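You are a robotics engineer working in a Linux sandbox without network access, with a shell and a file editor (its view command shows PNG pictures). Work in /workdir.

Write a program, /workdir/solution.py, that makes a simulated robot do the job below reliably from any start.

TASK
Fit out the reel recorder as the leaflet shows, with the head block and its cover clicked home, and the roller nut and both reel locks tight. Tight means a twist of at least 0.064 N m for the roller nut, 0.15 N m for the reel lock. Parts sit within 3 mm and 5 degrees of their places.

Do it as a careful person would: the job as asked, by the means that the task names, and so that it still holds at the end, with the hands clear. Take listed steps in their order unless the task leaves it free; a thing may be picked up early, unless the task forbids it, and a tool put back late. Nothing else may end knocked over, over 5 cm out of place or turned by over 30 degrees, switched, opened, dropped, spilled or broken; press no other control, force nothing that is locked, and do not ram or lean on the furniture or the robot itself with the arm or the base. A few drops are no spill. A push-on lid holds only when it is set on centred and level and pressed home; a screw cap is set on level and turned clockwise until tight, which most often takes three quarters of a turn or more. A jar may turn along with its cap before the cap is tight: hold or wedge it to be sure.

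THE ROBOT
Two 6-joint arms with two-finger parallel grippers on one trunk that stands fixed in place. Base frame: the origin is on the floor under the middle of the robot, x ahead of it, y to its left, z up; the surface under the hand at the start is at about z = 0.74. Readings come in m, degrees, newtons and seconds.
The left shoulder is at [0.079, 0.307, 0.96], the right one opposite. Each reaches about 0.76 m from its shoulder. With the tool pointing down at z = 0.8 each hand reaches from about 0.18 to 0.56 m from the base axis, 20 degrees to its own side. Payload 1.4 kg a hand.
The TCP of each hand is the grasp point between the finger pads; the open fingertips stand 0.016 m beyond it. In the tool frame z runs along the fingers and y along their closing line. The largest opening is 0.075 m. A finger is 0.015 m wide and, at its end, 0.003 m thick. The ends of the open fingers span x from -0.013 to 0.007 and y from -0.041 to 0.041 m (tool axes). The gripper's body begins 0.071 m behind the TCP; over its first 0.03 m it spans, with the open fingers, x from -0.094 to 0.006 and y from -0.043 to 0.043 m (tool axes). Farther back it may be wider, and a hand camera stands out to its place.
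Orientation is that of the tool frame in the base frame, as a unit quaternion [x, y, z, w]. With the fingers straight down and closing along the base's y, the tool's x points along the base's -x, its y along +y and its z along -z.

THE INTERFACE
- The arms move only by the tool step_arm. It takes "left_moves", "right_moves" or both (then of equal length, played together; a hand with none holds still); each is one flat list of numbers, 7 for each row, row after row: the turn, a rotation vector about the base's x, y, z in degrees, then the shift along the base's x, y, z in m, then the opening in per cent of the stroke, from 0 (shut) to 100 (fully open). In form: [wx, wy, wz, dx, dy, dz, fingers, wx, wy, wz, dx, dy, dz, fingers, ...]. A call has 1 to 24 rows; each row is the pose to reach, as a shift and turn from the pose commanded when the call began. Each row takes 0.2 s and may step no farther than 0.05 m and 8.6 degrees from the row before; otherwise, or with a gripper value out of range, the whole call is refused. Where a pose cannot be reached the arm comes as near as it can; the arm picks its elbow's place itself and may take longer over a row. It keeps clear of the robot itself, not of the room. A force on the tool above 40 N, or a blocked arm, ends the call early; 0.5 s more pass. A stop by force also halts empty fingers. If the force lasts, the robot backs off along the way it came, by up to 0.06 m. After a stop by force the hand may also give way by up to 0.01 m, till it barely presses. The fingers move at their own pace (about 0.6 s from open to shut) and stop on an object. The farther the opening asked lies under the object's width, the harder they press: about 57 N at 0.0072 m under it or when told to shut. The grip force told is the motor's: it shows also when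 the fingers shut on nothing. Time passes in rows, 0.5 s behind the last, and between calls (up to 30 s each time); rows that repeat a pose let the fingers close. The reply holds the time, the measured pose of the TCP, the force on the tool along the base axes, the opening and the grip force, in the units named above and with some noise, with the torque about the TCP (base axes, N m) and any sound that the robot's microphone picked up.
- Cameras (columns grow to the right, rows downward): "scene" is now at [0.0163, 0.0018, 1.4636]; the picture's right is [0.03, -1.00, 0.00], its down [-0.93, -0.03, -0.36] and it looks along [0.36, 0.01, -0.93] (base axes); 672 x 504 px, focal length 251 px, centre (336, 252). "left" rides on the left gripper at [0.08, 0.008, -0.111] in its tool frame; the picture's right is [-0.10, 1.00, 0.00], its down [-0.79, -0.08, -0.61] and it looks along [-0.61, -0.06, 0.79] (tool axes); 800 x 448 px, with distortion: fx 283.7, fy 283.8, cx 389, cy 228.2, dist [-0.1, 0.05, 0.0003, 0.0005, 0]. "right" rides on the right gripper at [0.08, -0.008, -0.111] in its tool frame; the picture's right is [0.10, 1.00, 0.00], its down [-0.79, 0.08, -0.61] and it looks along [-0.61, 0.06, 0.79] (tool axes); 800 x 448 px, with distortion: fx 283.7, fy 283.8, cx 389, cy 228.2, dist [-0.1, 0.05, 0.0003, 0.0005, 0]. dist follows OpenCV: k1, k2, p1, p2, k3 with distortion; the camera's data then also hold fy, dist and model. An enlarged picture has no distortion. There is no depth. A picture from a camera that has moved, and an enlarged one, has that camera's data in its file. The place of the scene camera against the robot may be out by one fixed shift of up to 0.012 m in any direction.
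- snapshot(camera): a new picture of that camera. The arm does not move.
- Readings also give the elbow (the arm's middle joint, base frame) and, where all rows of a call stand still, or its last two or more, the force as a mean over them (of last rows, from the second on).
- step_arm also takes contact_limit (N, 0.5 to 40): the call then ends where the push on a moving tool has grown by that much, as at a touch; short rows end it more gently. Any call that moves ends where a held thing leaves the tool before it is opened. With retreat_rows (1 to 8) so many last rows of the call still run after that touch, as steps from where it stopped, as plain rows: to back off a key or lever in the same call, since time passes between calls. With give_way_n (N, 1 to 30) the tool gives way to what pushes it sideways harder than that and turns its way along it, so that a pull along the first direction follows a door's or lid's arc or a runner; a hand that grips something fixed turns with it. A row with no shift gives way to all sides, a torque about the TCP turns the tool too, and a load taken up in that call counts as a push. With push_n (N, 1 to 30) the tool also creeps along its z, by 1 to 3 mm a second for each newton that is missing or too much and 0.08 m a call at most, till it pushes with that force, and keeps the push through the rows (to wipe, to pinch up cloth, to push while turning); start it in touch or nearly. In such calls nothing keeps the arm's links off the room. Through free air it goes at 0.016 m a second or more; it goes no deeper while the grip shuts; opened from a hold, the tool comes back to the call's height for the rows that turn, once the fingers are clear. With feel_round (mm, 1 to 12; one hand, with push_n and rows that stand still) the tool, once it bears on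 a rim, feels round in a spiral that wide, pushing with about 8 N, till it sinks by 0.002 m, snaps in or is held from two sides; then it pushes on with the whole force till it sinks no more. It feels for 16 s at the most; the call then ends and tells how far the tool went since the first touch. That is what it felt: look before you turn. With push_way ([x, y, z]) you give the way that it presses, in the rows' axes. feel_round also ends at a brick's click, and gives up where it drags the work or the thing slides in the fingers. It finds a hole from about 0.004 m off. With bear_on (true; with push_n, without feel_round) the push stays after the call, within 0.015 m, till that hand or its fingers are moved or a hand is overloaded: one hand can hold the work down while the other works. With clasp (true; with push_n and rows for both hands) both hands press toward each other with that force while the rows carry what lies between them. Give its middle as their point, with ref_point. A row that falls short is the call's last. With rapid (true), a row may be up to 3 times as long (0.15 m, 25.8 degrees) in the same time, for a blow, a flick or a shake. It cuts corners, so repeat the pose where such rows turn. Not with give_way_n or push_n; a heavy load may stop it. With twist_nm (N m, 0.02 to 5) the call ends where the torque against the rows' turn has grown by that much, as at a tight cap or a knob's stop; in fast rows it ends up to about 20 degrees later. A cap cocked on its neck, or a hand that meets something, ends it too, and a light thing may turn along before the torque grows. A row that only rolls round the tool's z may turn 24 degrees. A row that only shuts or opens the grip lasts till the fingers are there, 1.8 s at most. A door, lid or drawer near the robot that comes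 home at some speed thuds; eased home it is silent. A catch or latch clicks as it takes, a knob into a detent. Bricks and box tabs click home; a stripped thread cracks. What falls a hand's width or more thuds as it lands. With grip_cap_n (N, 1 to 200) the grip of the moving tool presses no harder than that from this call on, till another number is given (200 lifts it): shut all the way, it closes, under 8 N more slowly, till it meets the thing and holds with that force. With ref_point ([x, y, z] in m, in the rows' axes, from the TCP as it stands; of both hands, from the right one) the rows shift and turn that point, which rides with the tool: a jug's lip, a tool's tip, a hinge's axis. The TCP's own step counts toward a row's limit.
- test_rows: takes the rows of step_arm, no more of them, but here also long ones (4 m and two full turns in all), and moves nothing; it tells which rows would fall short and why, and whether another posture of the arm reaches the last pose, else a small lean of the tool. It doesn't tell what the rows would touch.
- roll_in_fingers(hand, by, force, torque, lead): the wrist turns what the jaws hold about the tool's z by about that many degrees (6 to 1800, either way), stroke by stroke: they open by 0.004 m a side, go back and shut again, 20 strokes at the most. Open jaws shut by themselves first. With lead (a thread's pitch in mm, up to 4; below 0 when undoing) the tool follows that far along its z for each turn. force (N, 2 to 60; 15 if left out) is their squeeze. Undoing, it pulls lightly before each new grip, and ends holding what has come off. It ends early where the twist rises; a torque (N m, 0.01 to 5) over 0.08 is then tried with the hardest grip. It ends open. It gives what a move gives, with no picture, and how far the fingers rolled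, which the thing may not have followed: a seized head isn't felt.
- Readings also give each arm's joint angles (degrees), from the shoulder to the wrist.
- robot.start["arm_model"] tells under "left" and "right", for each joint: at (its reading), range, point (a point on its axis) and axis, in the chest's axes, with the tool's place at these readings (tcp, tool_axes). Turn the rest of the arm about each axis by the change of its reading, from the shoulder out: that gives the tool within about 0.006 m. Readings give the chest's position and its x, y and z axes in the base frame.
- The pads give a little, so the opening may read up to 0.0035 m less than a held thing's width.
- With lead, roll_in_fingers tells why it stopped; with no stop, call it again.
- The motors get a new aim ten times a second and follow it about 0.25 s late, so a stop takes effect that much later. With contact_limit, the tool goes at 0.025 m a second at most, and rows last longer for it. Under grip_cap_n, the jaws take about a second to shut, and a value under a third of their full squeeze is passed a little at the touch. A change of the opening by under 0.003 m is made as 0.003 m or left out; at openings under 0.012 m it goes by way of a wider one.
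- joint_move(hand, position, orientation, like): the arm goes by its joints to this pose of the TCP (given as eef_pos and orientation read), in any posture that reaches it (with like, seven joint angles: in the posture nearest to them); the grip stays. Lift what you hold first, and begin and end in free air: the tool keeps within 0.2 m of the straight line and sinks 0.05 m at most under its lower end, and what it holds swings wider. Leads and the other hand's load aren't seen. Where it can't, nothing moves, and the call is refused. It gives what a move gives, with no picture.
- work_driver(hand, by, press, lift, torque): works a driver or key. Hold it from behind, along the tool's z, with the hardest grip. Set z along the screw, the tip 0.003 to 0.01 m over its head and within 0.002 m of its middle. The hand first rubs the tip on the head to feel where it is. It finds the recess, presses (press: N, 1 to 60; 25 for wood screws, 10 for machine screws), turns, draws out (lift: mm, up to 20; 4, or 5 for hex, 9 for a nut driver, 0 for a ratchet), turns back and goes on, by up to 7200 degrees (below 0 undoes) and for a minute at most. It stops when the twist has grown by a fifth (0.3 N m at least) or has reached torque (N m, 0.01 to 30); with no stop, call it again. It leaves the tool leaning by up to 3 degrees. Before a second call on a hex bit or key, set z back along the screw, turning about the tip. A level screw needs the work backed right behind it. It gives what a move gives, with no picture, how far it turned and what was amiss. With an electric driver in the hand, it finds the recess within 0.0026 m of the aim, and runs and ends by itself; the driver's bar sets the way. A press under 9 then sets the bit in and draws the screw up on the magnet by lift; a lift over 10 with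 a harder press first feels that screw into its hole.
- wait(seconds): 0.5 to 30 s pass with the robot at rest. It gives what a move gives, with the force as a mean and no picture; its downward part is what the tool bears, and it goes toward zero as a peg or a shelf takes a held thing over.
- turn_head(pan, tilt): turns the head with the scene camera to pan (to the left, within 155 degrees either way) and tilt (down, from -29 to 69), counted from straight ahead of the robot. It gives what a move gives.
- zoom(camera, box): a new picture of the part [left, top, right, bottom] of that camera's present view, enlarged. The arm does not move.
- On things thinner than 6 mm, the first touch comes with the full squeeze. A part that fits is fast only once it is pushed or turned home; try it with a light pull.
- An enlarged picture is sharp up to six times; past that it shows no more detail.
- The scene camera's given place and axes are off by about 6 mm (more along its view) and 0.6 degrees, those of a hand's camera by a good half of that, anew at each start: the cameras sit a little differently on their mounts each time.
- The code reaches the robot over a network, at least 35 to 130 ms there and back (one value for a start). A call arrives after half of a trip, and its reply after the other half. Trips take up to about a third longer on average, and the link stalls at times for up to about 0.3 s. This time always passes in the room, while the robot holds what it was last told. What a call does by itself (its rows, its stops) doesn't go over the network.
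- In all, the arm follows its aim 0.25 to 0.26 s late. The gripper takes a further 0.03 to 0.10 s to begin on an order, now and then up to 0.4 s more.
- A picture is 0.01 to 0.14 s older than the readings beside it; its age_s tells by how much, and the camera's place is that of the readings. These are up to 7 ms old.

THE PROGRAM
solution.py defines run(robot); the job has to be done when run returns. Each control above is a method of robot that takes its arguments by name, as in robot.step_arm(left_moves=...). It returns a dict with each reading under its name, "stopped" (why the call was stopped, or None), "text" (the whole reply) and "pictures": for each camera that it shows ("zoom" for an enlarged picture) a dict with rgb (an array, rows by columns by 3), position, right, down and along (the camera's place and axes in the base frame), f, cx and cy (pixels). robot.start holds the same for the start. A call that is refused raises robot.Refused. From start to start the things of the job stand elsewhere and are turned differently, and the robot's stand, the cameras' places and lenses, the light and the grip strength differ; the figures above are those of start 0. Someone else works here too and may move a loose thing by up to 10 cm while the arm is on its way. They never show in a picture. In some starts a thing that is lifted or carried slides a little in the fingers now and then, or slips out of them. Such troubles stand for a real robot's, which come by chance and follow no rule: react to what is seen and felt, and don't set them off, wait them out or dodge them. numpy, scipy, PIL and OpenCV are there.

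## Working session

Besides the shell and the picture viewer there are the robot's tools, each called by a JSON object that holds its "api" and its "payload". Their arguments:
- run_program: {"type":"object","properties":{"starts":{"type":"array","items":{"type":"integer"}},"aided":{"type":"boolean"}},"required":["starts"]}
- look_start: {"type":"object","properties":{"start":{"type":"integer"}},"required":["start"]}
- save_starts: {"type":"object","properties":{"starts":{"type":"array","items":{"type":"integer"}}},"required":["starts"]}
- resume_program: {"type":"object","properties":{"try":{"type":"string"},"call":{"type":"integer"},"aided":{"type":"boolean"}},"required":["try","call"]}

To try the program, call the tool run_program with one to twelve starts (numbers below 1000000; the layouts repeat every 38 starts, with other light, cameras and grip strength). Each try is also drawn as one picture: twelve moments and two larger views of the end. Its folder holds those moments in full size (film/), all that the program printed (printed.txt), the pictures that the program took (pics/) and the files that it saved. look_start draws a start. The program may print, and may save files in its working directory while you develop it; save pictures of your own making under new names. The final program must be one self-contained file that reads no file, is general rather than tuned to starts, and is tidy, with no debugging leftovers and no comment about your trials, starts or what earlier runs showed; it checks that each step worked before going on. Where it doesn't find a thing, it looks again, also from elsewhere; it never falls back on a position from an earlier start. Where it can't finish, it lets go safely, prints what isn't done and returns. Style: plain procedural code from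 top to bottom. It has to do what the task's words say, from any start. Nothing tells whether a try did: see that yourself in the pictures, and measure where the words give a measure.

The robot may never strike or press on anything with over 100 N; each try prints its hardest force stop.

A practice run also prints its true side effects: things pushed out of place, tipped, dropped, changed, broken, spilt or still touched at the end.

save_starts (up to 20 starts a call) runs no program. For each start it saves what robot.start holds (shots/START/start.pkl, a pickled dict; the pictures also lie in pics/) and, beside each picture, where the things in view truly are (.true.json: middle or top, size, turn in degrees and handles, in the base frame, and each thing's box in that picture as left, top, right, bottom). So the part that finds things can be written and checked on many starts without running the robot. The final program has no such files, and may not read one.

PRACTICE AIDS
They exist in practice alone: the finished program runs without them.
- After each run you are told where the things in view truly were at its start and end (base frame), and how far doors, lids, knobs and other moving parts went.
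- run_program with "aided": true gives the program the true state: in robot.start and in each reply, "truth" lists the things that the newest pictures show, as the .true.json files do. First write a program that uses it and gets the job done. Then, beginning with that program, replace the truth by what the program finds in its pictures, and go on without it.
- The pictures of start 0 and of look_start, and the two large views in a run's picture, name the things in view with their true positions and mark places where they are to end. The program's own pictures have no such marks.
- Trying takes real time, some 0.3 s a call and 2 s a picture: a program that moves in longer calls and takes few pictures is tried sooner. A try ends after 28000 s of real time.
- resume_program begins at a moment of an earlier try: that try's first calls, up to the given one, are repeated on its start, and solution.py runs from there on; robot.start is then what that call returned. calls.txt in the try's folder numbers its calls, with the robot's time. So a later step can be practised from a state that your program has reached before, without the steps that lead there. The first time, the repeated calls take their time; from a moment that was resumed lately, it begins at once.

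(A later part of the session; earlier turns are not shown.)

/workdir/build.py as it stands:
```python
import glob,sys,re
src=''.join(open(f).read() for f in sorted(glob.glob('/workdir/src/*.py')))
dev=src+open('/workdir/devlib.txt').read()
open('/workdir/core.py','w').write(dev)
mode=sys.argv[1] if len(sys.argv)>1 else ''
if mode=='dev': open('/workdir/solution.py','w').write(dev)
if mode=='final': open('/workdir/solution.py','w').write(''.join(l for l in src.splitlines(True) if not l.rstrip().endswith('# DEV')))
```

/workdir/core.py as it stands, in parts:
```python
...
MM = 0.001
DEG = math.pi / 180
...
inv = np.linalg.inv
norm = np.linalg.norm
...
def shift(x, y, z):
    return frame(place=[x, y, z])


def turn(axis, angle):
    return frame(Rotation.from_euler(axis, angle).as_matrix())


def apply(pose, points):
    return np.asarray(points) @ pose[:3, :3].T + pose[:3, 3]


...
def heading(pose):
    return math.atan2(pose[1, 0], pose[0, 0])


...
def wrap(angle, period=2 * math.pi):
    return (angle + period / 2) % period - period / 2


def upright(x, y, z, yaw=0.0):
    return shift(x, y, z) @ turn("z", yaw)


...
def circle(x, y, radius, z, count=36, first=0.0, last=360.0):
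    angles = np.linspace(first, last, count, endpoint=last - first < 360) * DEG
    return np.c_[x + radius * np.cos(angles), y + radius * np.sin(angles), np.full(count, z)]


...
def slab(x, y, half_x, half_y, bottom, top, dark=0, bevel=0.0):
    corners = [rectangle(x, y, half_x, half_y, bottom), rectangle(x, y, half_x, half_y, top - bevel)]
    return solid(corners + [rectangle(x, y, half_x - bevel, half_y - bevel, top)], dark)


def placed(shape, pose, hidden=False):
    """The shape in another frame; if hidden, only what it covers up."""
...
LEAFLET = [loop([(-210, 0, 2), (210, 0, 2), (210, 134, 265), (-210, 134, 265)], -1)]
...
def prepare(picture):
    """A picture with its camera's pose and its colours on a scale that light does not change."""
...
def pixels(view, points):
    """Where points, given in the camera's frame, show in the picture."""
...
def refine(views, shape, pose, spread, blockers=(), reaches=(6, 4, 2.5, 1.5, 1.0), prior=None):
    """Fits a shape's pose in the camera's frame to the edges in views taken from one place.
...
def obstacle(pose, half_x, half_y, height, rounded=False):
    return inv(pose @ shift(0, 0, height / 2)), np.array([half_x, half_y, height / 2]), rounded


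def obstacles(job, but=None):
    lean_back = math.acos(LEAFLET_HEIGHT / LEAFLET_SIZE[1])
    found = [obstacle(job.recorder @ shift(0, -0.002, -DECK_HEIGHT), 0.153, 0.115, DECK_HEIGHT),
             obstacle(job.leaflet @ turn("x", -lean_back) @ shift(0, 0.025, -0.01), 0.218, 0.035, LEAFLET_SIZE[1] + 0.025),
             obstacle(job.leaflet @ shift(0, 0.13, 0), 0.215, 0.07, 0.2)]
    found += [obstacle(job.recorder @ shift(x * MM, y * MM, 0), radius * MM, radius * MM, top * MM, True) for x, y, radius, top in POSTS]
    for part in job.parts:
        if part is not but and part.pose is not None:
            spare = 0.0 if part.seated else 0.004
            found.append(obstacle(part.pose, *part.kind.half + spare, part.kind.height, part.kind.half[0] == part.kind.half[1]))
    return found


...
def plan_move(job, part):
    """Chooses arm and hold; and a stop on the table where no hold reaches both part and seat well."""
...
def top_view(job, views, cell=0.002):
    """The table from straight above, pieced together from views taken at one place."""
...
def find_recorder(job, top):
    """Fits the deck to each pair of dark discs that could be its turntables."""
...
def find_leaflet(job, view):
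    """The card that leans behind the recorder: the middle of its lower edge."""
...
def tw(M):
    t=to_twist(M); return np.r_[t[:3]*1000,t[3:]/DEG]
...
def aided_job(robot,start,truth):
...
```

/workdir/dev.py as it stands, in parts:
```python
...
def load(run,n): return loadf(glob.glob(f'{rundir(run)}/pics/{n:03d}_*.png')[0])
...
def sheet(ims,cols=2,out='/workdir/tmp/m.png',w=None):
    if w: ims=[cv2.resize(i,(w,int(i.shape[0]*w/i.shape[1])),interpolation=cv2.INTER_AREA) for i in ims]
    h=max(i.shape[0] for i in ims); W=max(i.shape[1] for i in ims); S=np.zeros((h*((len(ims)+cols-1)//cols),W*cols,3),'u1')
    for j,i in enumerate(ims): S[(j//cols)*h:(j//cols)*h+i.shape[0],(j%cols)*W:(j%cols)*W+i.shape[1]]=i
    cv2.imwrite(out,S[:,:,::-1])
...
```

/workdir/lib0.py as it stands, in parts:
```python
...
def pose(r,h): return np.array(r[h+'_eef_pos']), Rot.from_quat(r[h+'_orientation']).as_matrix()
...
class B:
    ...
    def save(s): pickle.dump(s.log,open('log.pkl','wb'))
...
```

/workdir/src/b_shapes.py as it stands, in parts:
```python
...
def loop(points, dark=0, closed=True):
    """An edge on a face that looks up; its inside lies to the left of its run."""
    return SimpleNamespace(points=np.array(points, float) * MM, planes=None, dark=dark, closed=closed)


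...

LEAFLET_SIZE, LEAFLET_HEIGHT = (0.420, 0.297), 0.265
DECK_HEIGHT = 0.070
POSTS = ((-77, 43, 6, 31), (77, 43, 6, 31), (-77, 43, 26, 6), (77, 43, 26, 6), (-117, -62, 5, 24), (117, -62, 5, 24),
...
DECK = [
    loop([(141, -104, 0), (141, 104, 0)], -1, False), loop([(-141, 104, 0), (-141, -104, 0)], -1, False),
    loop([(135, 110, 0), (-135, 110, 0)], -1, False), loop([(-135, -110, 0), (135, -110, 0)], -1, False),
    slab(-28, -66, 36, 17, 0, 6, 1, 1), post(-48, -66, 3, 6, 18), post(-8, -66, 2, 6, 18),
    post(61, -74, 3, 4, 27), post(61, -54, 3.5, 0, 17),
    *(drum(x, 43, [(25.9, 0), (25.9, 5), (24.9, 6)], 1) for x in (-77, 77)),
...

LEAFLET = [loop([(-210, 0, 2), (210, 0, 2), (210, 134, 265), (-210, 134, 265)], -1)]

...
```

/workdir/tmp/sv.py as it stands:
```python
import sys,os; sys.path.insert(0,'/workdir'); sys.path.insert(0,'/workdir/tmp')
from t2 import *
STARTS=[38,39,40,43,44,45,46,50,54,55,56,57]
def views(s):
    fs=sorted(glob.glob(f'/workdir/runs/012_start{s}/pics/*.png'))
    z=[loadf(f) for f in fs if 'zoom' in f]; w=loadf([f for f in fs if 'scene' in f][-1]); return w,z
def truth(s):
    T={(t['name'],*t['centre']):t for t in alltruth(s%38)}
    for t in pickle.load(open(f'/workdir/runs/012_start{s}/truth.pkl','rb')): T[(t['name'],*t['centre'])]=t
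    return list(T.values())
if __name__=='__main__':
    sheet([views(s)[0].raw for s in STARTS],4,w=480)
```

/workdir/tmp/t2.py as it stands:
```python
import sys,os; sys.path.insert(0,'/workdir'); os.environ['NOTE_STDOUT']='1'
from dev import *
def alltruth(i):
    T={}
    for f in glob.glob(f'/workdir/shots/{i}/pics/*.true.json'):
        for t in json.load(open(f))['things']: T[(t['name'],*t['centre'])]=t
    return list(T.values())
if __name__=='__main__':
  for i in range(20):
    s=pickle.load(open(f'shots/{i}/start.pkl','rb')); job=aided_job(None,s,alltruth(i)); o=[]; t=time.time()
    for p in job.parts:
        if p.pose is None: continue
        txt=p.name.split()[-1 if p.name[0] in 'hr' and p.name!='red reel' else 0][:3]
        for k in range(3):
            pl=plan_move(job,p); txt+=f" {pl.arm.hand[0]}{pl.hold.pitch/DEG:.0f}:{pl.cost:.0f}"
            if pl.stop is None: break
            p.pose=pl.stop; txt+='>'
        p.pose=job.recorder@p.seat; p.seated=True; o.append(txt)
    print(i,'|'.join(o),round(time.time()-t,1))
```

View /workdir/tmp/m.png

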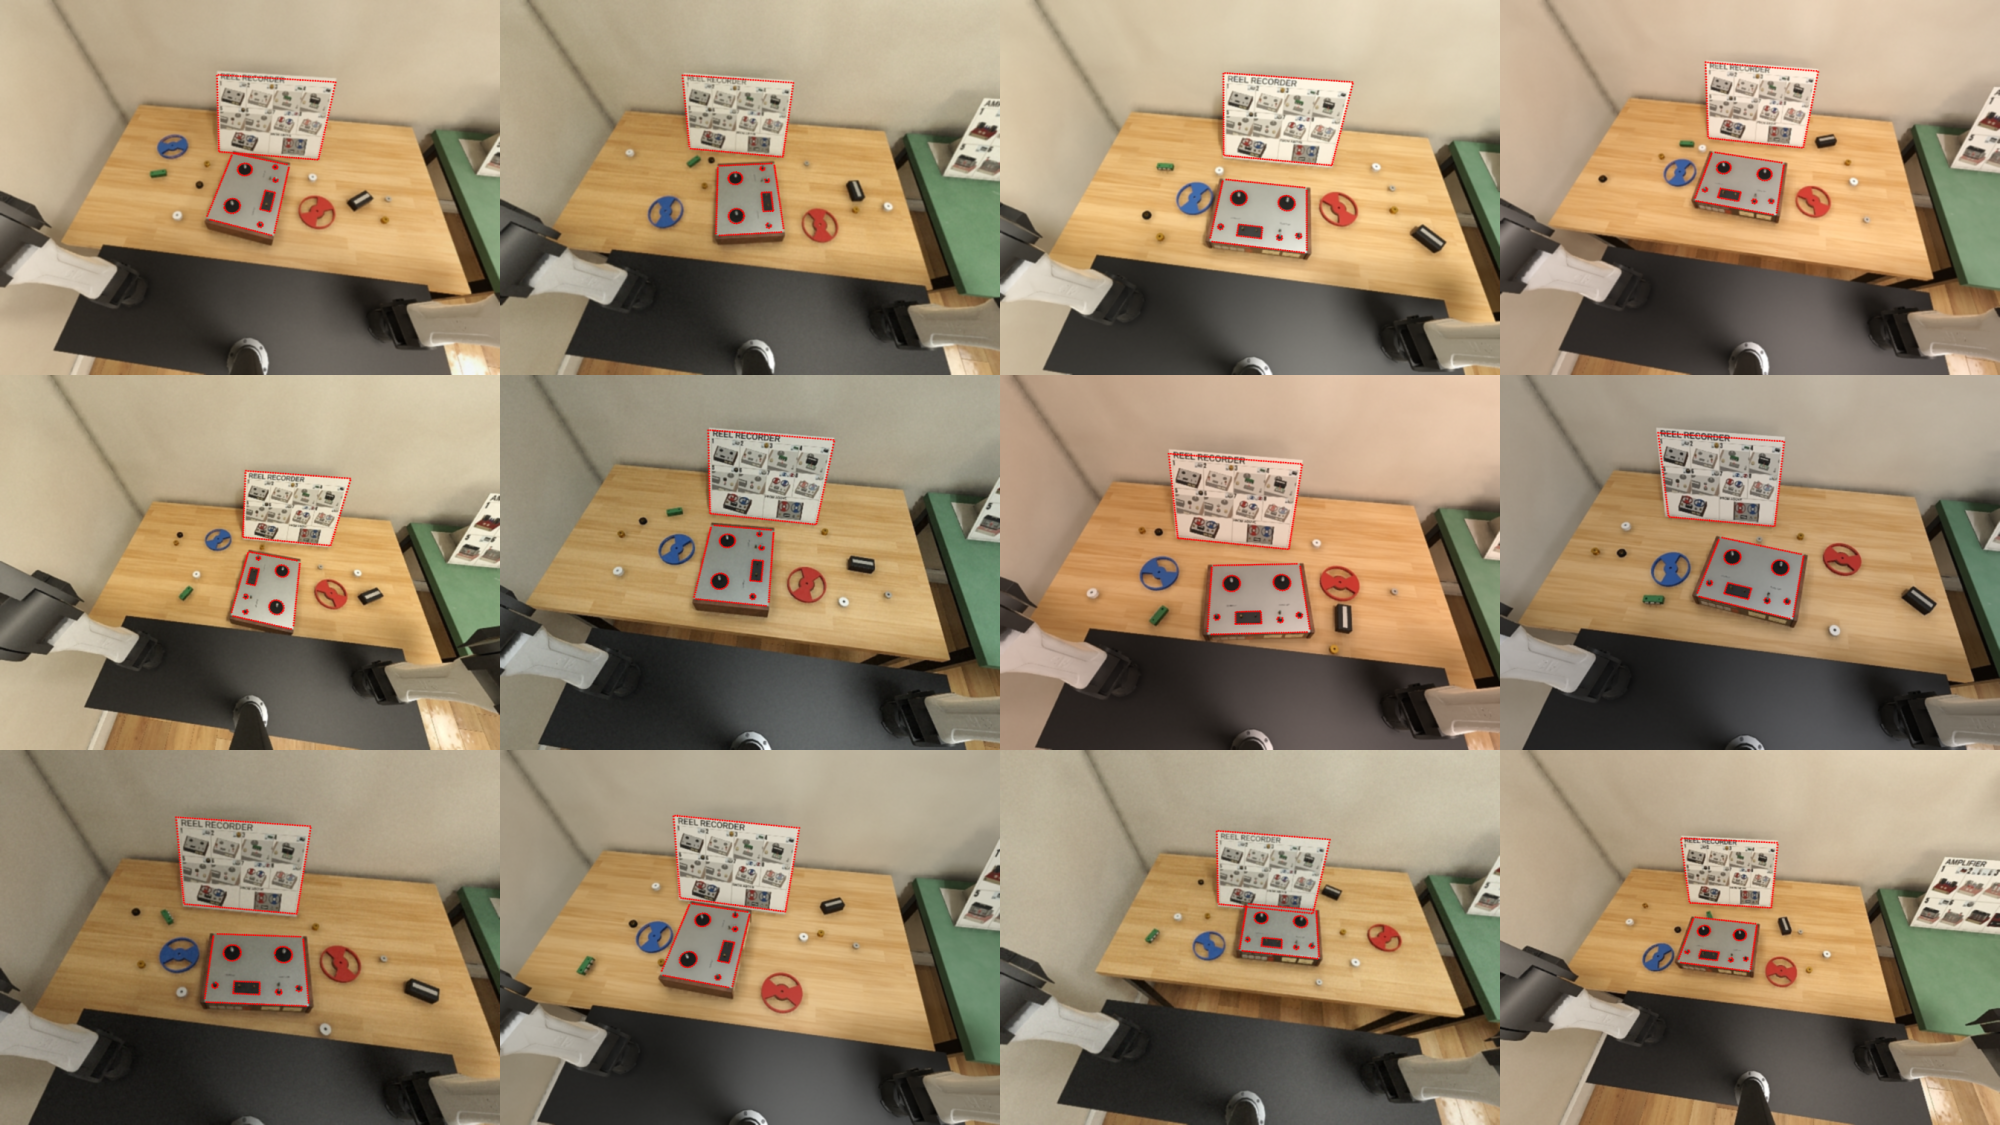

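```bash
cd /workdir/tmp && cat > sv5.py <<'E'
from sv import *
import core
core.note=lambda *a:None
for s in STARTS:
    w,z=views(s); job=SimpleNamespace(table=0.74); top=top_view(job,[w]); job.recorder=find_recorder(job,top)
    w.pose=shift(0,0,0.81-job.recorder[2,3])@w.pose; job.recorder[2,3]=0.81
    L=find_leaflet(job,w); o=[]
    bl=placed([slab(0, 0, 153, 111, -70, 1)], inv(w.pose) @ job.recorder, True)
    for a in (0,4,8,12):
        f=refine([w],LEAFLET,inv(w.pose)@L@turn('x',a*DEG),[.02,.02,.004,.1,.005,.06],bl,(6,4,3,2,1.5,1)); o.append((f.share,tw(inv(L)@w.pose@f.pose)))
    b=max(o,key=lambda x:x[0]); print(s,round(b[0],2),b[1],tw(L)[[0,1,5]])
for i in (0,1,2,5,6,7):
    for t in alltruth(i):
        if 'leaf' in t['name'] or 'card' in t['name']: print(i,t)
E
python3 sv5.py; ls ../runs | tail -40; cat ../mc.py
```

```text
38 0.76 [ 0.11  0.69 -0.07  0.86 -0.02  0.07] [651.92   8.74 -89.  ]
39 0.71 [ 0.1  -0.79  0.92 -0.78  0.01  0.09] [663.64 150.51 -89.85]
40 0.79 [-0.01 -0.01  0.   -0.01 -0.01  0.01] [618.8  -24.48 -89.76]
43 0.75 [-0.15  1.04  0.8   1.95 -0.02  0.04] [723.46  70.19 -91.09]
44 0.74 [ 0.01 -0.8   0.7  -1.29 -0.02 -0.01] [622.33 -93.17 -89.89]
45 0.76 [-0.05  0.71 -0.27  0.61 -0.04 -0.02] [696.83  41.94 -90.74]
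46 0.72 [-0.05 -0.54  2.78 -0.15  0.03  0.  ] [564.08 141.67 -89.98]
50 0.72 [-0.02 -0.23  2.15  0.47  0.06 -0.08] [650.17 200.9  -89.61]
54 0.78 [ 0.1   0.28 -0.99 -0.46 -0.03 -0.03] [597.96 117.93 -89.59]
55 0.76 [ 0.51 -1.87  0.66 -1.53  0.06  0.44] [620.91 156.12 -92.66]
56 0.91 [-0.42 -0.93  4.18  0.48  0.01 -0.04] [654.44  17.11 -90.12]
57 0.72 [0.08 0.21 0.45 0.3  0.01 0.02] [668.63 190.9  -87.67]
001_start0
003_start0
004_start0
005_start0
006_start0
006_start3
006_start9
007_start0
007_start3
007_start9
008_start14
008_start16
009_start14
009_start16
010_start10
010_start13
011_start10
011_start16
011_start8
012_start38
012_start39
012_start40
012_start43
012_start44
012_start45
012_start46
012_start50
012_start54
012_start55
012_start56
012_start57
import sys; from dev import *; from mont import mont
m=picmap(sys.argv[1]); fs=[]
for a in sys.argv[4:]:
    if '-' in a: lo,hi=map(int,a.split('-')); fs+=[m[c] for c in sorted(m) if lo<=c<=hi]
    else: fs.append(m[int(a)])
mont(fs,'/workdir/tmp/m.png',int(sys.argv[2]),int(sys.argv[3])); print([c for f in fs for c in m if m[c]==f])
```

```bash
cd /workdir/tmp && cat > sv6.py <<'E'
from sv import *
import core
core.note=lambda *a:None
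ims=[]
for s in (38,45,50,43):
    w,z=views(s); job=SimpleNamespace(table=0.74); top=top_view(job,[w]); job.recorder=find_recorder(job,top)
    w.pose=shift(0,0,0.81-job.recorder[2,3])@w.pose; job.recorder[2,3]=0.81
    L=find_leaflet(job,w); P=inv(w.pose)@L
    im=cv2.resize(w.raw,None,fx=4,fy=4,interpolation=cv2.INTER_CUBIC)
    for a,c in ((26.8,(255,0,0)),(22,(0,160,0)),(18,(0,0,255)),(14,(255,0,255))):
        for x in (-210,210):
            u=(pixels(w,apply(P,np.array([x,297*math.sin(a*DEG),297*math.cos(a*DEG)])*MM))+.5)*4; cv2.circle(im,(int(u[0]),int(u[1])),3,c,-1)
    for x in (-210,210):
        u=(pixels(w,apply(P,np.array([x,0,2])*MM))+.5)*4; cv2.circle(im,(int(u[0]),int(u[1])),3,(255,0,0),-1)
    u=(pixels(w,apply(P,np.array([0,70,150])*MM))*4).astype(int); ims.append(im[max(0,u[1]-330):u[1]+330,u[0]-430:u[0]+430])
sheet(ims,2)
E
python3 sv6.py; grep -il leaflet ../runs/*/*.txt | head -3;  python3 -c "
import json,glob
for f in glob.glob('/workdir/shots/0/pics/*.true.json'): print([ (t['name']) for t in json.load(open(f))['things']], [k for k in json.load(open(f))])"
```

```text
['reel recorder', 'guide roller', 'guide roller', 'rubber pinch roller', 'red tape reel', 'empty blue reel', 'head block', 'head cover', 'roller nut', 'reel lock', 'reel lock'] ['time_s', 'things']
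['reel recorder', 'guide roller', 'guide roller', 'rubber pinch roller', 'red tape reel', 'empty blue reel', 'head block', 'head cover', 'roller nut', 'reel lock', 'reel lock'] ['time_s', 'things']
['reel recorder', 'guide roller', 'guide roller', 'rubber pinch roller', 'red tape reel', 'empty blue reel', 'head block', 'head cover', 'roller nut', 'reel lock', 'reel lock'] ['time_s', 'things']
```

View /workdir/tmp/m.png

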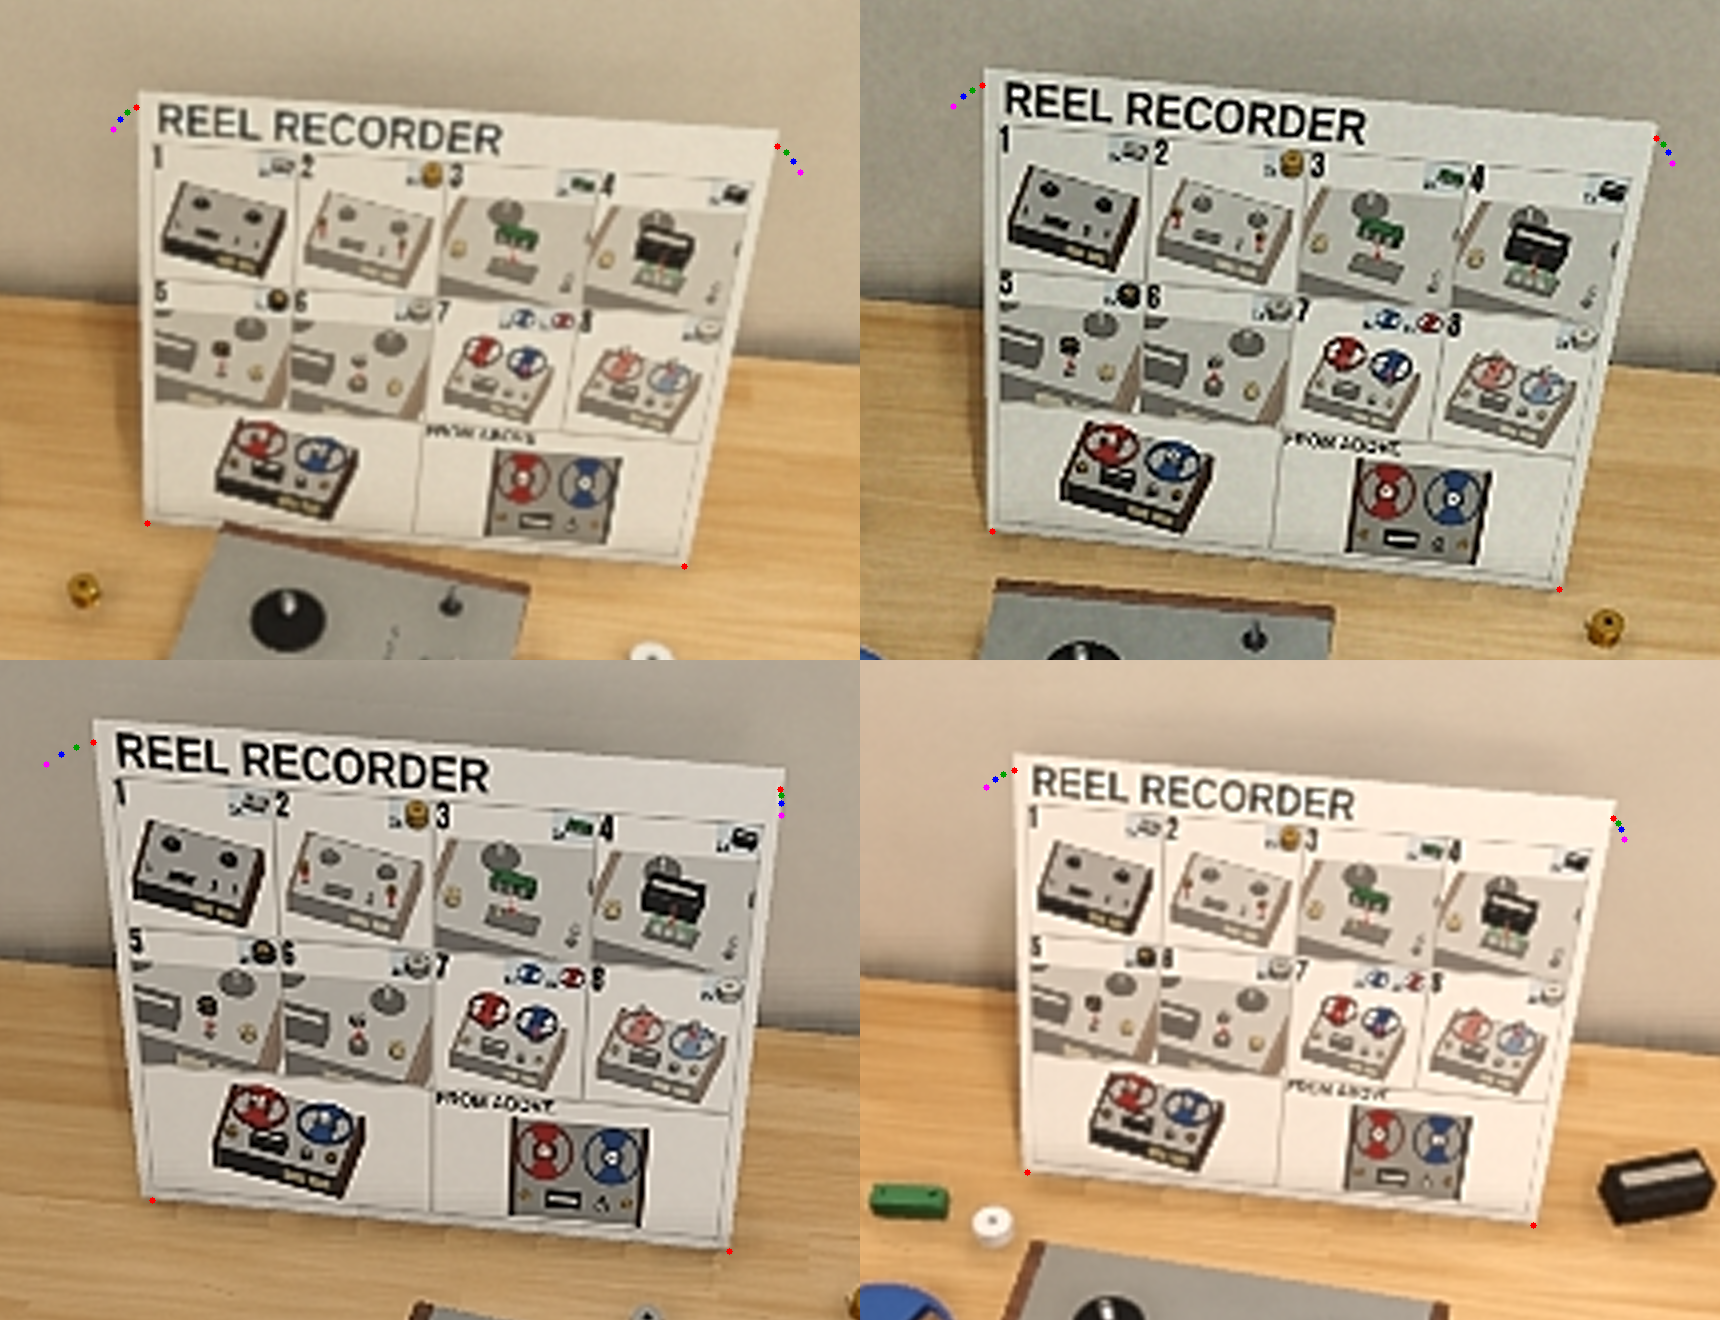

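```bash
cd /workdir && ls runs/011_start10 && grep -n "STROKE\|TRUTH\|regrip\|stroke range\|ENTERED\|SEATED\|CONTACT" runs/011_start10/log.txt | cut -c1-260 | head -70
```

```text
calls.txt
film
film.png
log.txt
pics
printed.txt
solution.py
88:ENTERED pinch roller 0 [ 0.54  3.21 20.74  0.13  1.19 -2.35]
112:SEATED pinch roller call 64 [ 0.44  2.04  2.65  1.41 -0.84 -2.62]
122:TRUTH pinch roller [ 60.31 -73.97  10.  ] -108.0 0 [0.814, 0.826] {}
185:CONTACT roller nut too high by -1.0815597197165774 call 105
208:ENTERED roller nut 1 [-1.52 -0.01  9.69  0.56  0.34  0.42]
215:TRUTH roller nut [ 59.31 -74.04  29.  ] -312.0 0 [0.832, 0.846] {}
216:stroke range 160.0 195.0
218:STROKE 0 False turned 8 total 8 [ 1.55  3.38  9.94  0.12 -0.19] [-0.05, 0.3, -0.06] stopped in row 4 (left hand): the torque grew by the amount asked; the commanded pose is now the measured one False
220:TRUTH roller nut [ 59.31 -74.04  29.  ] -319.0 0 [0.832, 0.846] {}
230:TRUTH roller nut [ 59.31 -74.04  29.  ] -319.0 0 [0.832, 0.846] {}
317:ENTERED blue reel 0 [ 0.45  2.47 17.36  2.6   2.88 12.71]
338:SEATED blue reel call 182 [-0.48  1.4   1.6  -0.01  0.56 15.32]
348:TRUTH blue reel [76.23 42.42 12.  ] -167.0 0 [0.816, 0.828] {}
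427:CONTACT reel lock too high by 2.834975768123037 call 232
448:ENTERED reel lock 1 [ 1.92  0.56 11.54  2.15  0.2  11.05]
455:TRUTH reel lock [75.23 42.35 36.  ] -95.0 4 [0.836, 0.856] {}
456:TRUTH reel lock [-174.08  367.75  -61.  ] -230.0 0 [0.74, 0.758] {}
457:stroke range 100.0 195.0
459:STROKE 0 False turned 92 total 92 [ 0.73 -0.78 11.06 -0.37 -0.49] [0.1, 0.29, -0.06] stopped in row 18 (left hand): the torque grew by the amount asked; the commanded pose is now the measured one False
461:TRUTH reel lock [75.23 42.35 34.  ] -185.0 0 [0.835, 0.853] {}
462:TRUTH reel lock [-174.08  367.75  -61.  ] -230.0 0 [0.74, 0.758] {}
468:  regrip 0 [-1.51 -0.09  0.16  0.1   0.2   2.25] 0.029 25.4
471:STROKE 1 True turned 193 total 285 [-6.98 -2.22 13.86 -2.26  0.34] [-0.14, 0.01, 0.06] None False
477:  regrip 0 [-1.5  -0.56  0.72 -0.2   0.39  2.11] 0.0286 26.6
480:STROKE 2 True turned 193 total 478 [-7.62 -2.3  13.69 -2.48  0.38] [-0.11, -0.13, 0.09] None False
482:TRUTH reel lock [75.23 42.35 33.  ] -215.0 0 [0.834, 0.852] {}
483:TRUTH reel lock [-174.08  367.75  -61.  ] -230.0 0 [0.74, 0.758] {}
489:  regrip 0 [-1.53 -0.46  0.33 -0.19  0.4   2.11] 0.0286 26.4
492:STROKE 3 True turned 193 total 672 [-7.25 -2.35 13.   -2.52  0.68] [-0.03, 0.15, 0.1] None False
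498:  regrip 0 [-1.49 -1.19  0.1  -0.25  0.46  2.56] 0.029 21.2
501:STROKE 4 True turned 193 total 865 [-7.73 -2.41 11.75 -2.75  0.79] [-0.04, 0.04, 0.08] None False
503:TRUTH reel lock [75.23 42.35 31.  ] -242.0 0 [0.832, 0.85] {}
504:TRUTH reel lock [-174.08  367.75  -61.  ] -230.0 0 [0.74, 0.758] {}
510:  regrip 0 [-1.66  0.09  0.86 -0.04  0.44  2.28] 0.0279 26.2
513:STROKE 5 True turned 193 total 1058 [-6.98 -2.22 11.8  -2.2   0.5 ] [-0.24, -0.24, 0.1] None False
519:  regrip 0 [-1.5  -0.62  1.02 -0.08  0.36  2.21] 0.029 26.4
522:STROKE 6 True turned 193 total 1251 [-7.71 -2.36 11.25 -2.69  0.6 ] [0.11, 0.25, 0.06] None False
524:TRUTH reel lock [75.23 42.35 30.  ] -270.0 0 [0.831, 0.849] {}
525:TRUTH reel lock [-174.08  367.75  -61.  ] -230.0 0 [0.74, 0.758] {}
531:  regrip 0 [-1.55 -0.87  0.44 -0.18  0.3   2.22] 0.0287 25.9
534:STROKE 7 True turned 194 total 1445 [-7.99 -2.46 10.03 -2.63  0.42] [-0.01, 0.02, 0.07] None False
540:  regrip 0 [-1.59 -0.53  0.15 -0.04  0.26  2.24] 0.0286 26.2
543:STROKE 8 True turned 194 total 1638 [-7.69 -2.56  9.5  -2.58  0.63] [0.05, 0.16, 0.07] None False
545:TRUTH reel lock [75.23 42.35 29.  ] -299.0 0 [0.83, 0.848] {}
546:TRUTH reel lock [-174.08  367.75  -61.  ] -230.0 0 [0.74, 0.758] {}
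552:  regrip 0 [-1.84 -0.14  0.74 -0.06  0.45  2.19] 0.0291 26.4
555:STROKE 9 True turned 193 total 1832 [-7.31 -2.36  9.27 -2.53  0.52] [0.05, 0.21, 0.09] None False
561:  regrip 0 [-1.59 -0.32  0.59 -0.06  0.35  2.37] 0.0284 26.1
564:STROKE 10 True turned 193 total 2025 [-7.29 -2.66  8.09 -2.4   0.28] [-0.16, -0.19, 0.06] None False
566:TRUTH reel lock [75.23 42.35 27.  ] -325.0 0 [0.828, 0.846] {}
567:TRUTH reel lock [-174.08  367.75  -61.  ] -230.0 0 [0.74, 0.758] {}
573:  regrip 0 [-1.65 -0.29  0.39 -0.01  0.48  2.14] 0.0287 26.6
576:STROKE 11 False turned 151 total 2176 [-4.59 -4.62  8.05 -2.55  0.47] [0.01, -0.08, -0.35] stopped in row 9 (left hand): the torque grew by the amount asked; the commanded pose is now the measured one False
578:TRUTH reel lock [75.23 42.35 27.  ] -106.0 0 [0.828, 0.846] {}
579:TRUTH reel lock [-174.08  367.75  -61.  ] -230.0 0 [0.74, 0.758] {}
585:  regrip 0 [-2.15 -1.05  1.19  0.29  0.55  3.36] 0.0288 26.2
587:STROKE 12 False turned 369 total 2545 [ 2.73  0.04  7.17 -0.1   0.84] [0.04, 0.09, -0.24] stopped in row 4 (left hand): the torque grew by the amount asked; the commanded pose is now the measured one False
589:TRUTH reel lock [75.23 42.35 27.  ] -106.0 0 [0.828, 0.846] {}
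590:TRUTH reel lock [-174.08  367.75  -61.  ] -230.0 0 [0.74, 0.758] {}
616:  regrip 9 [-118.51 -119.      8.48    2.94    1.58   24.73] 0.0248 0.1
619:STROKE 13 True turned 58 total 2603 [176.45 -82.49  23.8    2.63   0.84] [-0.12, -0.05, 0.05] None False
636:  regrip 6 [-2.72 -3.59 -1.64  2.18  0.14  1.46] 0.0286 21.0
638:STROKE 14 False turned 369 total 2971 [2.18 0.08 3.18 1.55 1.14] [0.07, 0.03, -0.28] stopped in row 4 (left hand): the torque grew by the amount asked; the commanded pose is now the measured one False
640:TRUTH reel lock [75.23 42.35 27.  ] -108.0 0 [0.828, 0.846] {}
641:TRUTH reel lock [-174.08  367.75  -61.  ] -230.0 0 [0.74, 0.758] {}
667:  regrip 9 [-106.82 -108.22    6.45    2.7     0.81   23.52] 0.0207 0.0
670:STROKE 15 True turned 83 total 3054 [161.34 -77.97  21.45   2.5   -0.77] [-0.07, -0.09, 0.09] None False
691:  regrip 9 [-2.43 -0.76 -1.54  1.22  0.34  4.33] 0.029 26.5
693:STROKE 16 False turned 362 total 3417 [ 2.61  0.7   1.4  -0.57  0.55] [0.22, -0.01, -0.39] stopped in row 4 (left hand): the torque grew by the amount asked; the commanded pose is now the measured one False
695:TRUTH reel lock [75.23 42.35 27.  ] -106.0 0 [0.828, 0.846] {}
```

```bash
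cd /workdir && grep -n -B7 -A3 "STROKE 1[0-9] False" runs/011_start*/log.txt | cut -c1-520 | head -60
```

```text
runs/011_start10/log.txt-569-[314 t520 l send16] p [320.75  62.75 856.59] lag [ 0.36 -1.36  0.5  -0.47 -0.3  -0.81] F [5.9, -5.8, -0.2] op 40.2  
runs/011_start10/log.txt-570-[315 t524 l send15] p [322.8   59.04 857.46] lag [-0.23 -0.79  0.07 -0.29 -0.48  0.87] F [6.0, -2.0, -1.1] op 40.2  
runs/011_start10/log.txt-571-  settle 0 [-0.15 -0.32 -0.54  0.06  0.28 -1.35]
runs/011_start10/log.txt-572-[316 t526 l send5] p [324.3   58.62 857.3 ] lag [-0.01 -0.05  0.04  0.19  0.09  0.78] F [2.9, -1.4, 0.8] op 28.7 {'grip_cap_n': 25} left joints allow a turn about the tool's z of: [240.0, 0.0]
runs/011_start10/log.txt-573-  regrip 0 [-1.65 -0.29  0.39 -0.01  0.48  2.14] 0.0287 26.6
runs/011_start10/log.txt-574-[317 t530 l send16] p [324.34  57.46 858.28] lag [-0.53  1.56 -0.96  1.79  0.42  3.83] F [-4.8, 4.2, 0.9] op 28.6 {'twist_nm': 0.22499999999999998} left joints allow a turn about the tool's z of: [140.0, -100.0]
runs/011_start10/log.txt-575-[318 t532 l send16] p [325.3   57.48 858.26] lag [-3.25 -5.44  7.77 -1.61 -0.3  41.3 ] F [-0.5, 0.6, -0.7] op 27.9 {'twist_nm': 0.22499999999999998} left joints allow a turn about the tool's z of: [90.0, -150.0] stopped in row 9 (left hand): the torque grew by the amount asked; the commanded pose is now the measured one
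runs/011_start10/log.txt:576:STROKE 11 False turned 151 total 2176 [-4.59 -4.62  8.05 -2.55  0.47] [0.01, -0.08, -0.35] stopped in row 9 (left hand): the torque grew by the amount asked; the commanded pose is now the measured one False
runs/011_start10/log.txt-577-  pic 83 (call 319) snapshot {'camera': 'scene'}
runs/011_start10/log.txt-578-TRUTH reel lock [75.23 42.35 27.  ] -106.0 0 [0.828, 0.846] {}
runs/011_start10/log.txt-579-TRUTH reel lock [-174.08  367.75  -61.  ] -230.0 0 [0.74, 0.758] {}
runs/011_start10/log.txt-580-[320 t534 l send3] p [324.11  57.24 857.94] lag [-0.05 -0.05 -0.    0.04 -0.03  1.91] F [-0.7, 0.3, -0.3] op 40.9  
runs/011_start10/log.txt-581-[321 t537 l send13] p [319.49  61.17 856.85] lag [ 0.21 -0.92  0.01 -0.39 -0.66  1.05] F [6.3, -4.3, 0.8] op 40.9  
runs/011_start10/log.txt-582-[322 t540 l send12] p [321.87  58.71 857.6 ] lag [-0.14 -0.48 -0.24 -0.28 -0.71  2.09] F [5.4, -3.1, -1.4] op 40.9  
runs/011_start10/log.txt-583-  settle 0 [ 0.89  0.06 -1.2   0.25  0.15 -2.47]
runs/011_start10/log.txt-584-[323 t542 l send5] p [325.02  59.34 857.59] lag [-0.32 -0.02  0.01  0.37  0.06  0.55] F [3.0, -1.8, -0.3] op 28.8 {'grip_cap_n': 25} left joints allow a turn about the tool's z of: [240.0, 0.0]
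runs/011_start10/log.txt-585-  regrip 0 [-2.15 -1.05  1.19  0.29  0.55  3.36] 0.0288 26.2
runs/011_start10/log.txt-586-[324 t544 l send16] p [325.69  60.01 857.56] lag [ -5.46  11.19 -15.83   5.72  -0.97  86.03] F [1.8, -1.4, -0.8] op 27.9 {'twist_nm': 0.22499999999999998} left joints allow a turn about the tool's z of: [230.0, -10.0] stopped in row 4 (left hand): the torque grew by the amount asked; the commanded pose is now the measured one
runs/011_start10/log.txt:587:STROKE 12 False turned 369 total 2545 [ 2.73  0.04  7.17 -0.1   0.84] [0.04, 0.09, -0.24] stopped in row 4 (left hand): the torque grew by the amount asked; the commanded pose is now the measured one False
runs/011_start10/log.txt-588-  pic 84 (call 325) snapshot {'camera': 'scene'}
runs/011_start10/log.txt-589-TRUTH reel lock [75.23 42.35 27.  ] -106.0 0 [0.828, 0.846] {}
runs/011_start10/log.txt-590-TRUTH reel lock [-174.08  367.75  -61.  ] -230.0 0 [0.74, 0.758] {}
--
runs/011_start10/log.txt-631-[350 t594 l send5] p [327.84  60.94 853.66] lag [-1.19 -1.81 -0.21  1.48 -0.93  0.96] F [5.3, -3.0, -0.3] op 40.0  
runs/011_start10/log.txt-632-  settle 5 [-5.17 -1.94  1.28  0.92  0.57 -3.82]
runs/011_start10/log.txt-633-[351 t596 l send6] p [325.22  60.76 853.79] lag [-0.63 -0.24 -0.28  0.23 -0.02  1.5 ] F [-0.7, -0.1, 1.7] op 40.0  
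runs/011_start10/log.txt-634-  settle 6 [-2.4  -1.3   1.22  2.16 -0.28 -0.95]
runs/011_start10/log.txt-635-[352 t598 l send5] p [326.36  62.31 853.36] lag [-0.32 -0.05 -0.04  0.01 -0.04  0.19] F [0.4, -1.1, 2.0] op 28.6 {'grip_cap_n': 25} left joints allow a turn about the tool's z of: [240.0, 0.0]
runs/011_start10/log.txt-636-  regrip 6 [-2.72 -3.59 -1.64  2.18  0.14  1.46] 0.0286 21.0
runs/011_start10/log.txt-637-[353 t599 l send16] p [325.79  59.83 853.62] lag [ -6.14  10.27 -15.4    5.51  -2.27  86.07] F [2.0, -1.9, 1.7] op 27.7 {'twist_nm': 0.22499999999999998} left joints allow a turn about the tool's z of: [230.0, -10.0] stopped in row 4 (left hand): the torque grew by the amount asked; the commanded pose is now the measured one
runs/011_start10/log.txt:638:STROKE 14 False turned 369 total 2971 [2.18 0.08 3.18 1.55 1.14] [0.07, 0.03, -0.28] stopped in row 4 (left hand): the torque grew by the amount asked; the commanded pose is now the measured one False
runs/011_start10/log.txt-639-  pic 85 (call 354) snapshot {'camera': 'scene'}
runs/011_start10/log.txt-640-TRUTH reel lock [75.23 42.35 27.  ] -108.0 0 [0.828, 0.846] {}
runs/011_start10/log.txt-641-TRUTH reel lock [-174.08  367.75  -61.  ] -230.0 0 [0.74, 0.758] {}
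--
runs/011_start10/log.txt-686-[381 t655 l send5] p [326.65  59.2  850.1 ] lag [-1.43 -2.09 -0.15  1.61 -1.38  0.58] F [4.4, -2.6, -0.5] op 40.0  
runs/011_start10/log.txt-687-  settle 7 [-3.87 -0.15  3.29  1.09  0.29 -4.16]
runs/011_start10/log.txt-688-[382 t656 l send5] p [326.66  57.86 852.38] lag [-1.4  -1.82 -0.2   1.56 -1.53  1.14] F [3.2, -2.0, -2.4] op 40.0  
runs/011_start10/log.txt-689-  settle 8 [-4.02  1.29  1.01  1.37  0.64 -4.1 ]
runs/011_start10/log.txt-690-[383 t658 l send5] p [325.41  59.29 851.85] lag [-0.2  -0.1   0.01 -0.45 -0.28  0.01] F [3.5, -1.7, 1.1] op 29.0 {'grip_cap_n': 25} left hand out of reach, approached as far as the arm can: row 1 (row 1: joint 6 at its end (1 is at the shoulder); short by 0.008 m and 2.0 degrees) left joints allow a turn about the tool's z of: [240.0, 0.0]
runs/011_start10/log.txt-691-  regrip 9 [-2.43 -0.76 -1.54  1.22  0.34  4.33] 0.029 26.5
runs/011_start10/log.txt-692-[384 t659 l send16] p [325.24  60.07 851.78] lag [ -4.91  11.87 -17.47   6.72  -0.91  92.19] F [5.1, -2.3, 1.4] op 28.3 {'twist_nm': 0.22499999999999998} left joints allow a turn about the tool's z of: [240.0, 0.0] stopped in row 4 (left hand): the torque grew by the amount asked; the commanded pose is now the measured one
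runs/011_start10/log.txt:693:STROKE 16 False turned 362 total 3417 [ 2.61  0.7   1.4  -0.57  0.55] [0.22, -0.01, -0.39] stopped in row 4 (left hand): the torque grew by the amount asked; the commanded pose is now the measured one False
runs/011_start10/log.txt-694-  pic 86 (call 385) snapshot {'camera': 'scene'}
runs/011_start10/log.txt-695-TRUTH reel lock [75.23 42.35 27.  ] -106.0 0 [0.828, 0.846] {}
runs/011_start10/log.txt-696-TRUTH reel lock [-174.08  367.75  -61.  ] -230.0 0 [0.74, 0.758] {}
--
runs/011_start16/log.txt-286-[173 t352 r send16] p [281.23 -51.15 846.16] lag [ 0.34 -1.53  0.69 -0.53  0.59 -2.45] F [5.3, 5.7, -1.2] op 31.7  
runs/011_start16/log.txt-287-[174 t356 r send15] p [283.81 -48.35 846.98] lag [-0.64 -1.37  0.81 -0.57  0.56 -1.3 ] F [2.6, 6.5, -0.6] op 31.7  
runs/011_start16/log.txt-288-  settle 0 [ 0.76 -1.69 -0.12 -0.06  0.09  0.41]
runs/011_start16/log.txt-289-[175 t357 r send5] p [282.61 -50.63 845.99] lag [-0.   -0.05 -0.17 -0.36 -0.13  0.17] F [-1.4, -1.3, -0.5] op 19.5 {'grip_cap_n': 25} right joints allow a turn about the tool's z of: [240.0, 0.0]
runs/011_start16/log.txt-290-  regrip 0 [ 1.14 -1.85 -0.86 -0.04 -0.5  -0.25] 0.0195 24.8
runs/011_start16/log.txt-291-[176 t364 r send16] p [279.2  -51.96 846.33] lag [-0.49  1.05 -1.    0.22 -0.12  1.83] F [-5.7, -7.4, 0.7] op 19.5 {'twist_nm': 0.096} right joints allow a turn about the tool's z of: [130.0, -110.0]
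runs/011_start16/log.txt-292-[177 t366 r send15] p [277.78 -50.08 846.23] lag [-4.37 -5.82  7.34 -2.92 -0.2  45.3 ] F [-1.2, -0.6, -1.4] op 19.5 {'twist_nm': 0.096} right joints allow a turn about the tool's z of: [90.0, -150.0] stopped in row 7 (right hand): the torque grew by the amount asked; the commanded pose is now the measured one
runs/011_start16/log.txt:293:STROKE 11 False turned 146 total 2166 [ 2.62  1.27  0.   -0.27 -0.56] [-0.18, -0.04, -0.14] stopped in row 7 (right hand): the torque grew by the amount asked; the commanded pose is now the measured one False
runs/011_start16/log.txt-294-  pic 43 (call 178) snapshot {'camera': 'scene'}
runs/011_start16/log.txt-295-TRUTH roller nut [ 58.74 -74.4   23.  ] -32.0 0 [0.826, 0.84] {}
runs/011_start16/log.txt-296-[179 t368 r send3] p [277.72 -50.67 846.15] lag [-0.05 -0.01 -0.01 -0.01  0.07  1.21] F [-1.7, -1.7, -0.6] op 32.3  
runs/011_start16/log.txt-297-[180 t371 r send12] p [283.14 -51.48 847.03] lag [ 0.32 -1.37  0.79 -0.8   0.6  -0.56] F [4.9, 5.8, -1.3] op 32.3  
runs/011_start16/log.txt-298-[181 t374 r send12] p [285.99 -48.95 846.06] lag [-0.12 -1.47  0.84 -0.71  0.57  1.19] F [3.0, 6.2, -1.0] op 32.3  
```

```bash
cd /workdir && python3 - <<'E'
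s=open('src/b_shapes.py').read()
s=s.replace("LEAFLET_SIZE, LEAFLET_HEIGHT = (0.420, 0.297), 0.265\n","")
s=s.replace("LEAFLET = [loop([(-210, 0, 2), (210, 0, 2), (210, 134, 265), (-210, 134, 265)], -1)]","LEAFLET = [loop([(-212, 0, 2), (212, 0, 2), (212, 139, 274), (-212, 139, 274)], -1)]\nLEAFLET_LEAN = 27 * DEG")
open('src/b_shapes.py','w').write(s)
s=open('src/g_planning.py').read()
s=s.replace("    lean_back = math.acos(LEAFLET_HEIGHT / LEAFLET_SIZE[1])\n","")
s=s.replace('obstacle(job.leaflet @ turn("x", -lean_back) @ shift(0, 0.025, -0.01), 0.218, 0.035, LEAFLET_SIZE[1] + 0.025)','obstacle(job.leaflet @ turn("x", -LEAFLET_LEAN) @ shift(0, 0.025, -0.01), 0.218, 0.031, 0.325)')
open('src/g_planning.py','w').write(s)
E
python3 build.py; cd tmp; cat > t3.py <<'E'
from sv import *
import core
core.note=lambda *a:None
def leaflet_of(i):
    f=f'/workdir/tmp/leaf{i}.npy'
    if os.path.exists(f): return np.load(f)
    if i+38 in STARTS: w=views(i+38)[0]
    else: w=prepare(pickle.load(open(f'/workdir/shots/{i}/start.pkl','rb'))['pictures']['scene'])
    rec=[t for t in alltruth(i) if t['name']=='reel recorder'][0]; R=upright(*rec['centre'][:2],0.81,rec['yaw']*DEG)
    fit=refine([w],DECK,inv(w.pose)@R,[.02]*3+[.01,.01,.05],(),(10,8,6,4,2.5,1.5,1))
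    if fit.share>0.6: w.pose=shift(*(R-w.pose@fit.pose)[:3,3])@w.pose
    L=find_leaflet(SimpleNamespace(table=0.74,recorder=R),w)
    if L is not None: np.save(f,L)
    return L
def job_of(i):
    s=pickle.load(open(f'/workdir/shots/{i}/start.pkl','rb')); job=aided_job(None,s,truth(i+38) if i+38 in STARTS else alltruth(i)); L=leaflet_of(i)
    if L is not None: job.leaflet=L
    else: print('no leaflet',i)
    return job
if __name__=='__main__':
  for i in range(20):
    job=job_of(i); o=[]; t=time.time()
    for p in job.parts:
        if p.pose is None: continue
        txt=p.name.split()[-1 if p.name[0] in 'hr' and p.name!='red reel' else 0][:3]
        for k in range(3):
            pl=plan_move(job,p); txt+=f" {pl.arm.hand[0]}{pl.hold.pitch/DEG:.0f}:{pl.cost:.0f}"
            if pl.cost>30:
                a=min(job.arms,key=lambda a:norm(p.pose[:2,3]-a.base[:2])); d=p.pose[:2,3]-a.base[:2]; txt+=f"(r{norm(d):.3f} a{wrap(heading(p.pose)-math.atan2(d[1],d[0]),math.pi)/DEG:.0f})"
            if pl.stop is None: break
            p.pose=pl.stop; txt+='>'
        p.pose=job.recorder@p.seat; p.seated=True; o.append(txt)
    print(i,tw(job.leaflet)[[0,1]].round(),'|'.join(o),round(time.time()-t,1))
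  a=job.arms[0]; print(a.lengths,a.tip,a.limits/DEG,a.base)
E
python3 t3.py
```

```text
0 [637.   2.] gui l0:2|gui r18:4|blo l0:2|cov r0:2|pin l18:4|nut r0:4|red r12:3|blu l48:58(r0.580 a9)|loc l0:4|loc r6:15> l0:6 6.3
1 [663. 158.] gui l0:2|gui r30:5|blo l12:6|cov r6:2|pin l18:4|nut r24:11|red r6:3|blu l0:2|loc r0:5|loc l36:16> l0:5 2.6
2 [618. -19.] gui l0:1|gui r0:1|blo l0:2|cov r0:2|pin l0:1|nut r0:3|red r18:4|blu l12:3|loc l0:5|loc r24:13 2.6
3 [600. -43.] gui l24:5|gui r0:1|blo l0:1|cov r6:3|pin l0:1|nut r18:8|red r0:3|blu l0:3|loc r0:8|loc r42:27> r0:4 2.6
4 [652. 253.] gui l0:1|gui l0:2|blo l24:12> l0:2|cov r0:10> l0:2|pin l24:4|nut l30:46(r0.556 a83)> l0:2|red l12:3|blu l0:3|loc l0:4|loc l0:7 4.8
5 [714.  76.] gui l18:3|gui r30:5|blo l30:12> l0:2|cov l0:inf(r0.691 a-75)|pin l12:3|nut r0:3|red r6:13> l24:4|blu l18:4|loc l24:14|loc r24:12 9.9
6 [617. -96.] gui r42:13|gui l0:2|blo l0:1|cov r6:2|pin l18:4|nut r0:3|red r0:2|blu l18:4|loc r0:4|loc l0:4 2.4
7 [688.  45.] gui r30:5|gui l24:4|blo l36:9|cov r6:3|pin l24:5|nut r24:10|red r24:5|blu l0:3|loc l0:4|loc r0:13> l0:5 6.5
8 [551. 140.] gui r6:3|gui l18:3|blo l0:4|cov r0:1|pin l30:6|nut r0:2|red r12:4|blu l6:3|loc r12:9|loc l0:5 1.1
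9 [618. 111.] gui l0:1|gui r24:4|blo l18:11> l0:1|cov r6:2|pin l0:2|nut r0:3|red r30:7|blu l12:3|loc l24:12|loc r0:5 7.3
10 [605.   6.] gui l6:2|gui r18:3|blo l18:5|cov l36:9|pin l0:1|nut l0:2|red r18:4|blu l0:2|loc r18:10|loc l0:4 2.4
11 [605. 119.] gui r6:2|gui l12:3|blo l0:2|cov l0:2|pin l0:2|nut r24:11|red r24:6|blu l0:2|loc l0:5|loc l0:5 2.6
12 [646. 191.] gui r24:5|gui l6:2|blo l0:1|cov r6:2|pin l0:2|nut r42:51(r0.578 a-88)> r0:2|red r24:8|blu l12:3|loc l18:11|loc l18:10 2.6
13 [602.  77.] gui r0:1|gui l30:6|blo l0:3|cov r0:1|pin l12:3|nut r0:3|red r0:2|blu l0:2|loc l0:4|loc r0:7 1.1
14 [600. -18.] gui l0:2|gui r0:1|blo l0:2|cov r0:2|pin l12:3|nut r30:12> r0:2|red r24:5|blu l24:6|loc l0:4|loc r0:5 2.6
15 [645. -14.] gui r0:1|gui l12:3|blo l24:6|cov r36:7|pin l6:2|nut r24:10|red r12:3|blu l12:3|loc l0:4|loc l0:4 2.5
16 [599. 115.] gui l0:1|gui r0:2|blo l0:2|cov r0:2|pin l0:3|nut r0:2|red r18:4|blu l6:4|loc l0:4|loc r0:6 1.1
17 [620. 157.] gui l0:3|gui l0:4|blo l0:1|cov l0:inf(r0.607 a-72)|pin l6:2|nut r0:11> l0:3|red l0:2|blu l0:2|loc r6:12> l0:4|loc l42:22> l0:5 6.9
18 [646.   8.] gui l12:3|gui r0:2|blo l12:3|cov l0:inf(r0.718 a63)|pin l0:inf(r0.721 a14)|nut r0:4|red r30:7|blu r36:8|loc l24:13|loc r0:6 3.2
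19 [665. 194.] gui l36:7|gui r6:2|blo l6:6|cov r30:6|pin l0:1|nut r0:5|red l0:2|blu l0:2|loc l18:10|loc r0:12> l0:5 2.5
[np.float64(0.02000249984376952), np.float64(0.2640131436122073), np.float64(0.2522099522223499), np.float64(0.0740697936973488)] [0.04 0.   0.17] [[-173.09  -88.06  -11.63  -74.35  -88.02 -118.  ]
 [ 147.91  117.94  161.37  101.65   87.98  118.  ]] [0.06 0.3  0.96]
```

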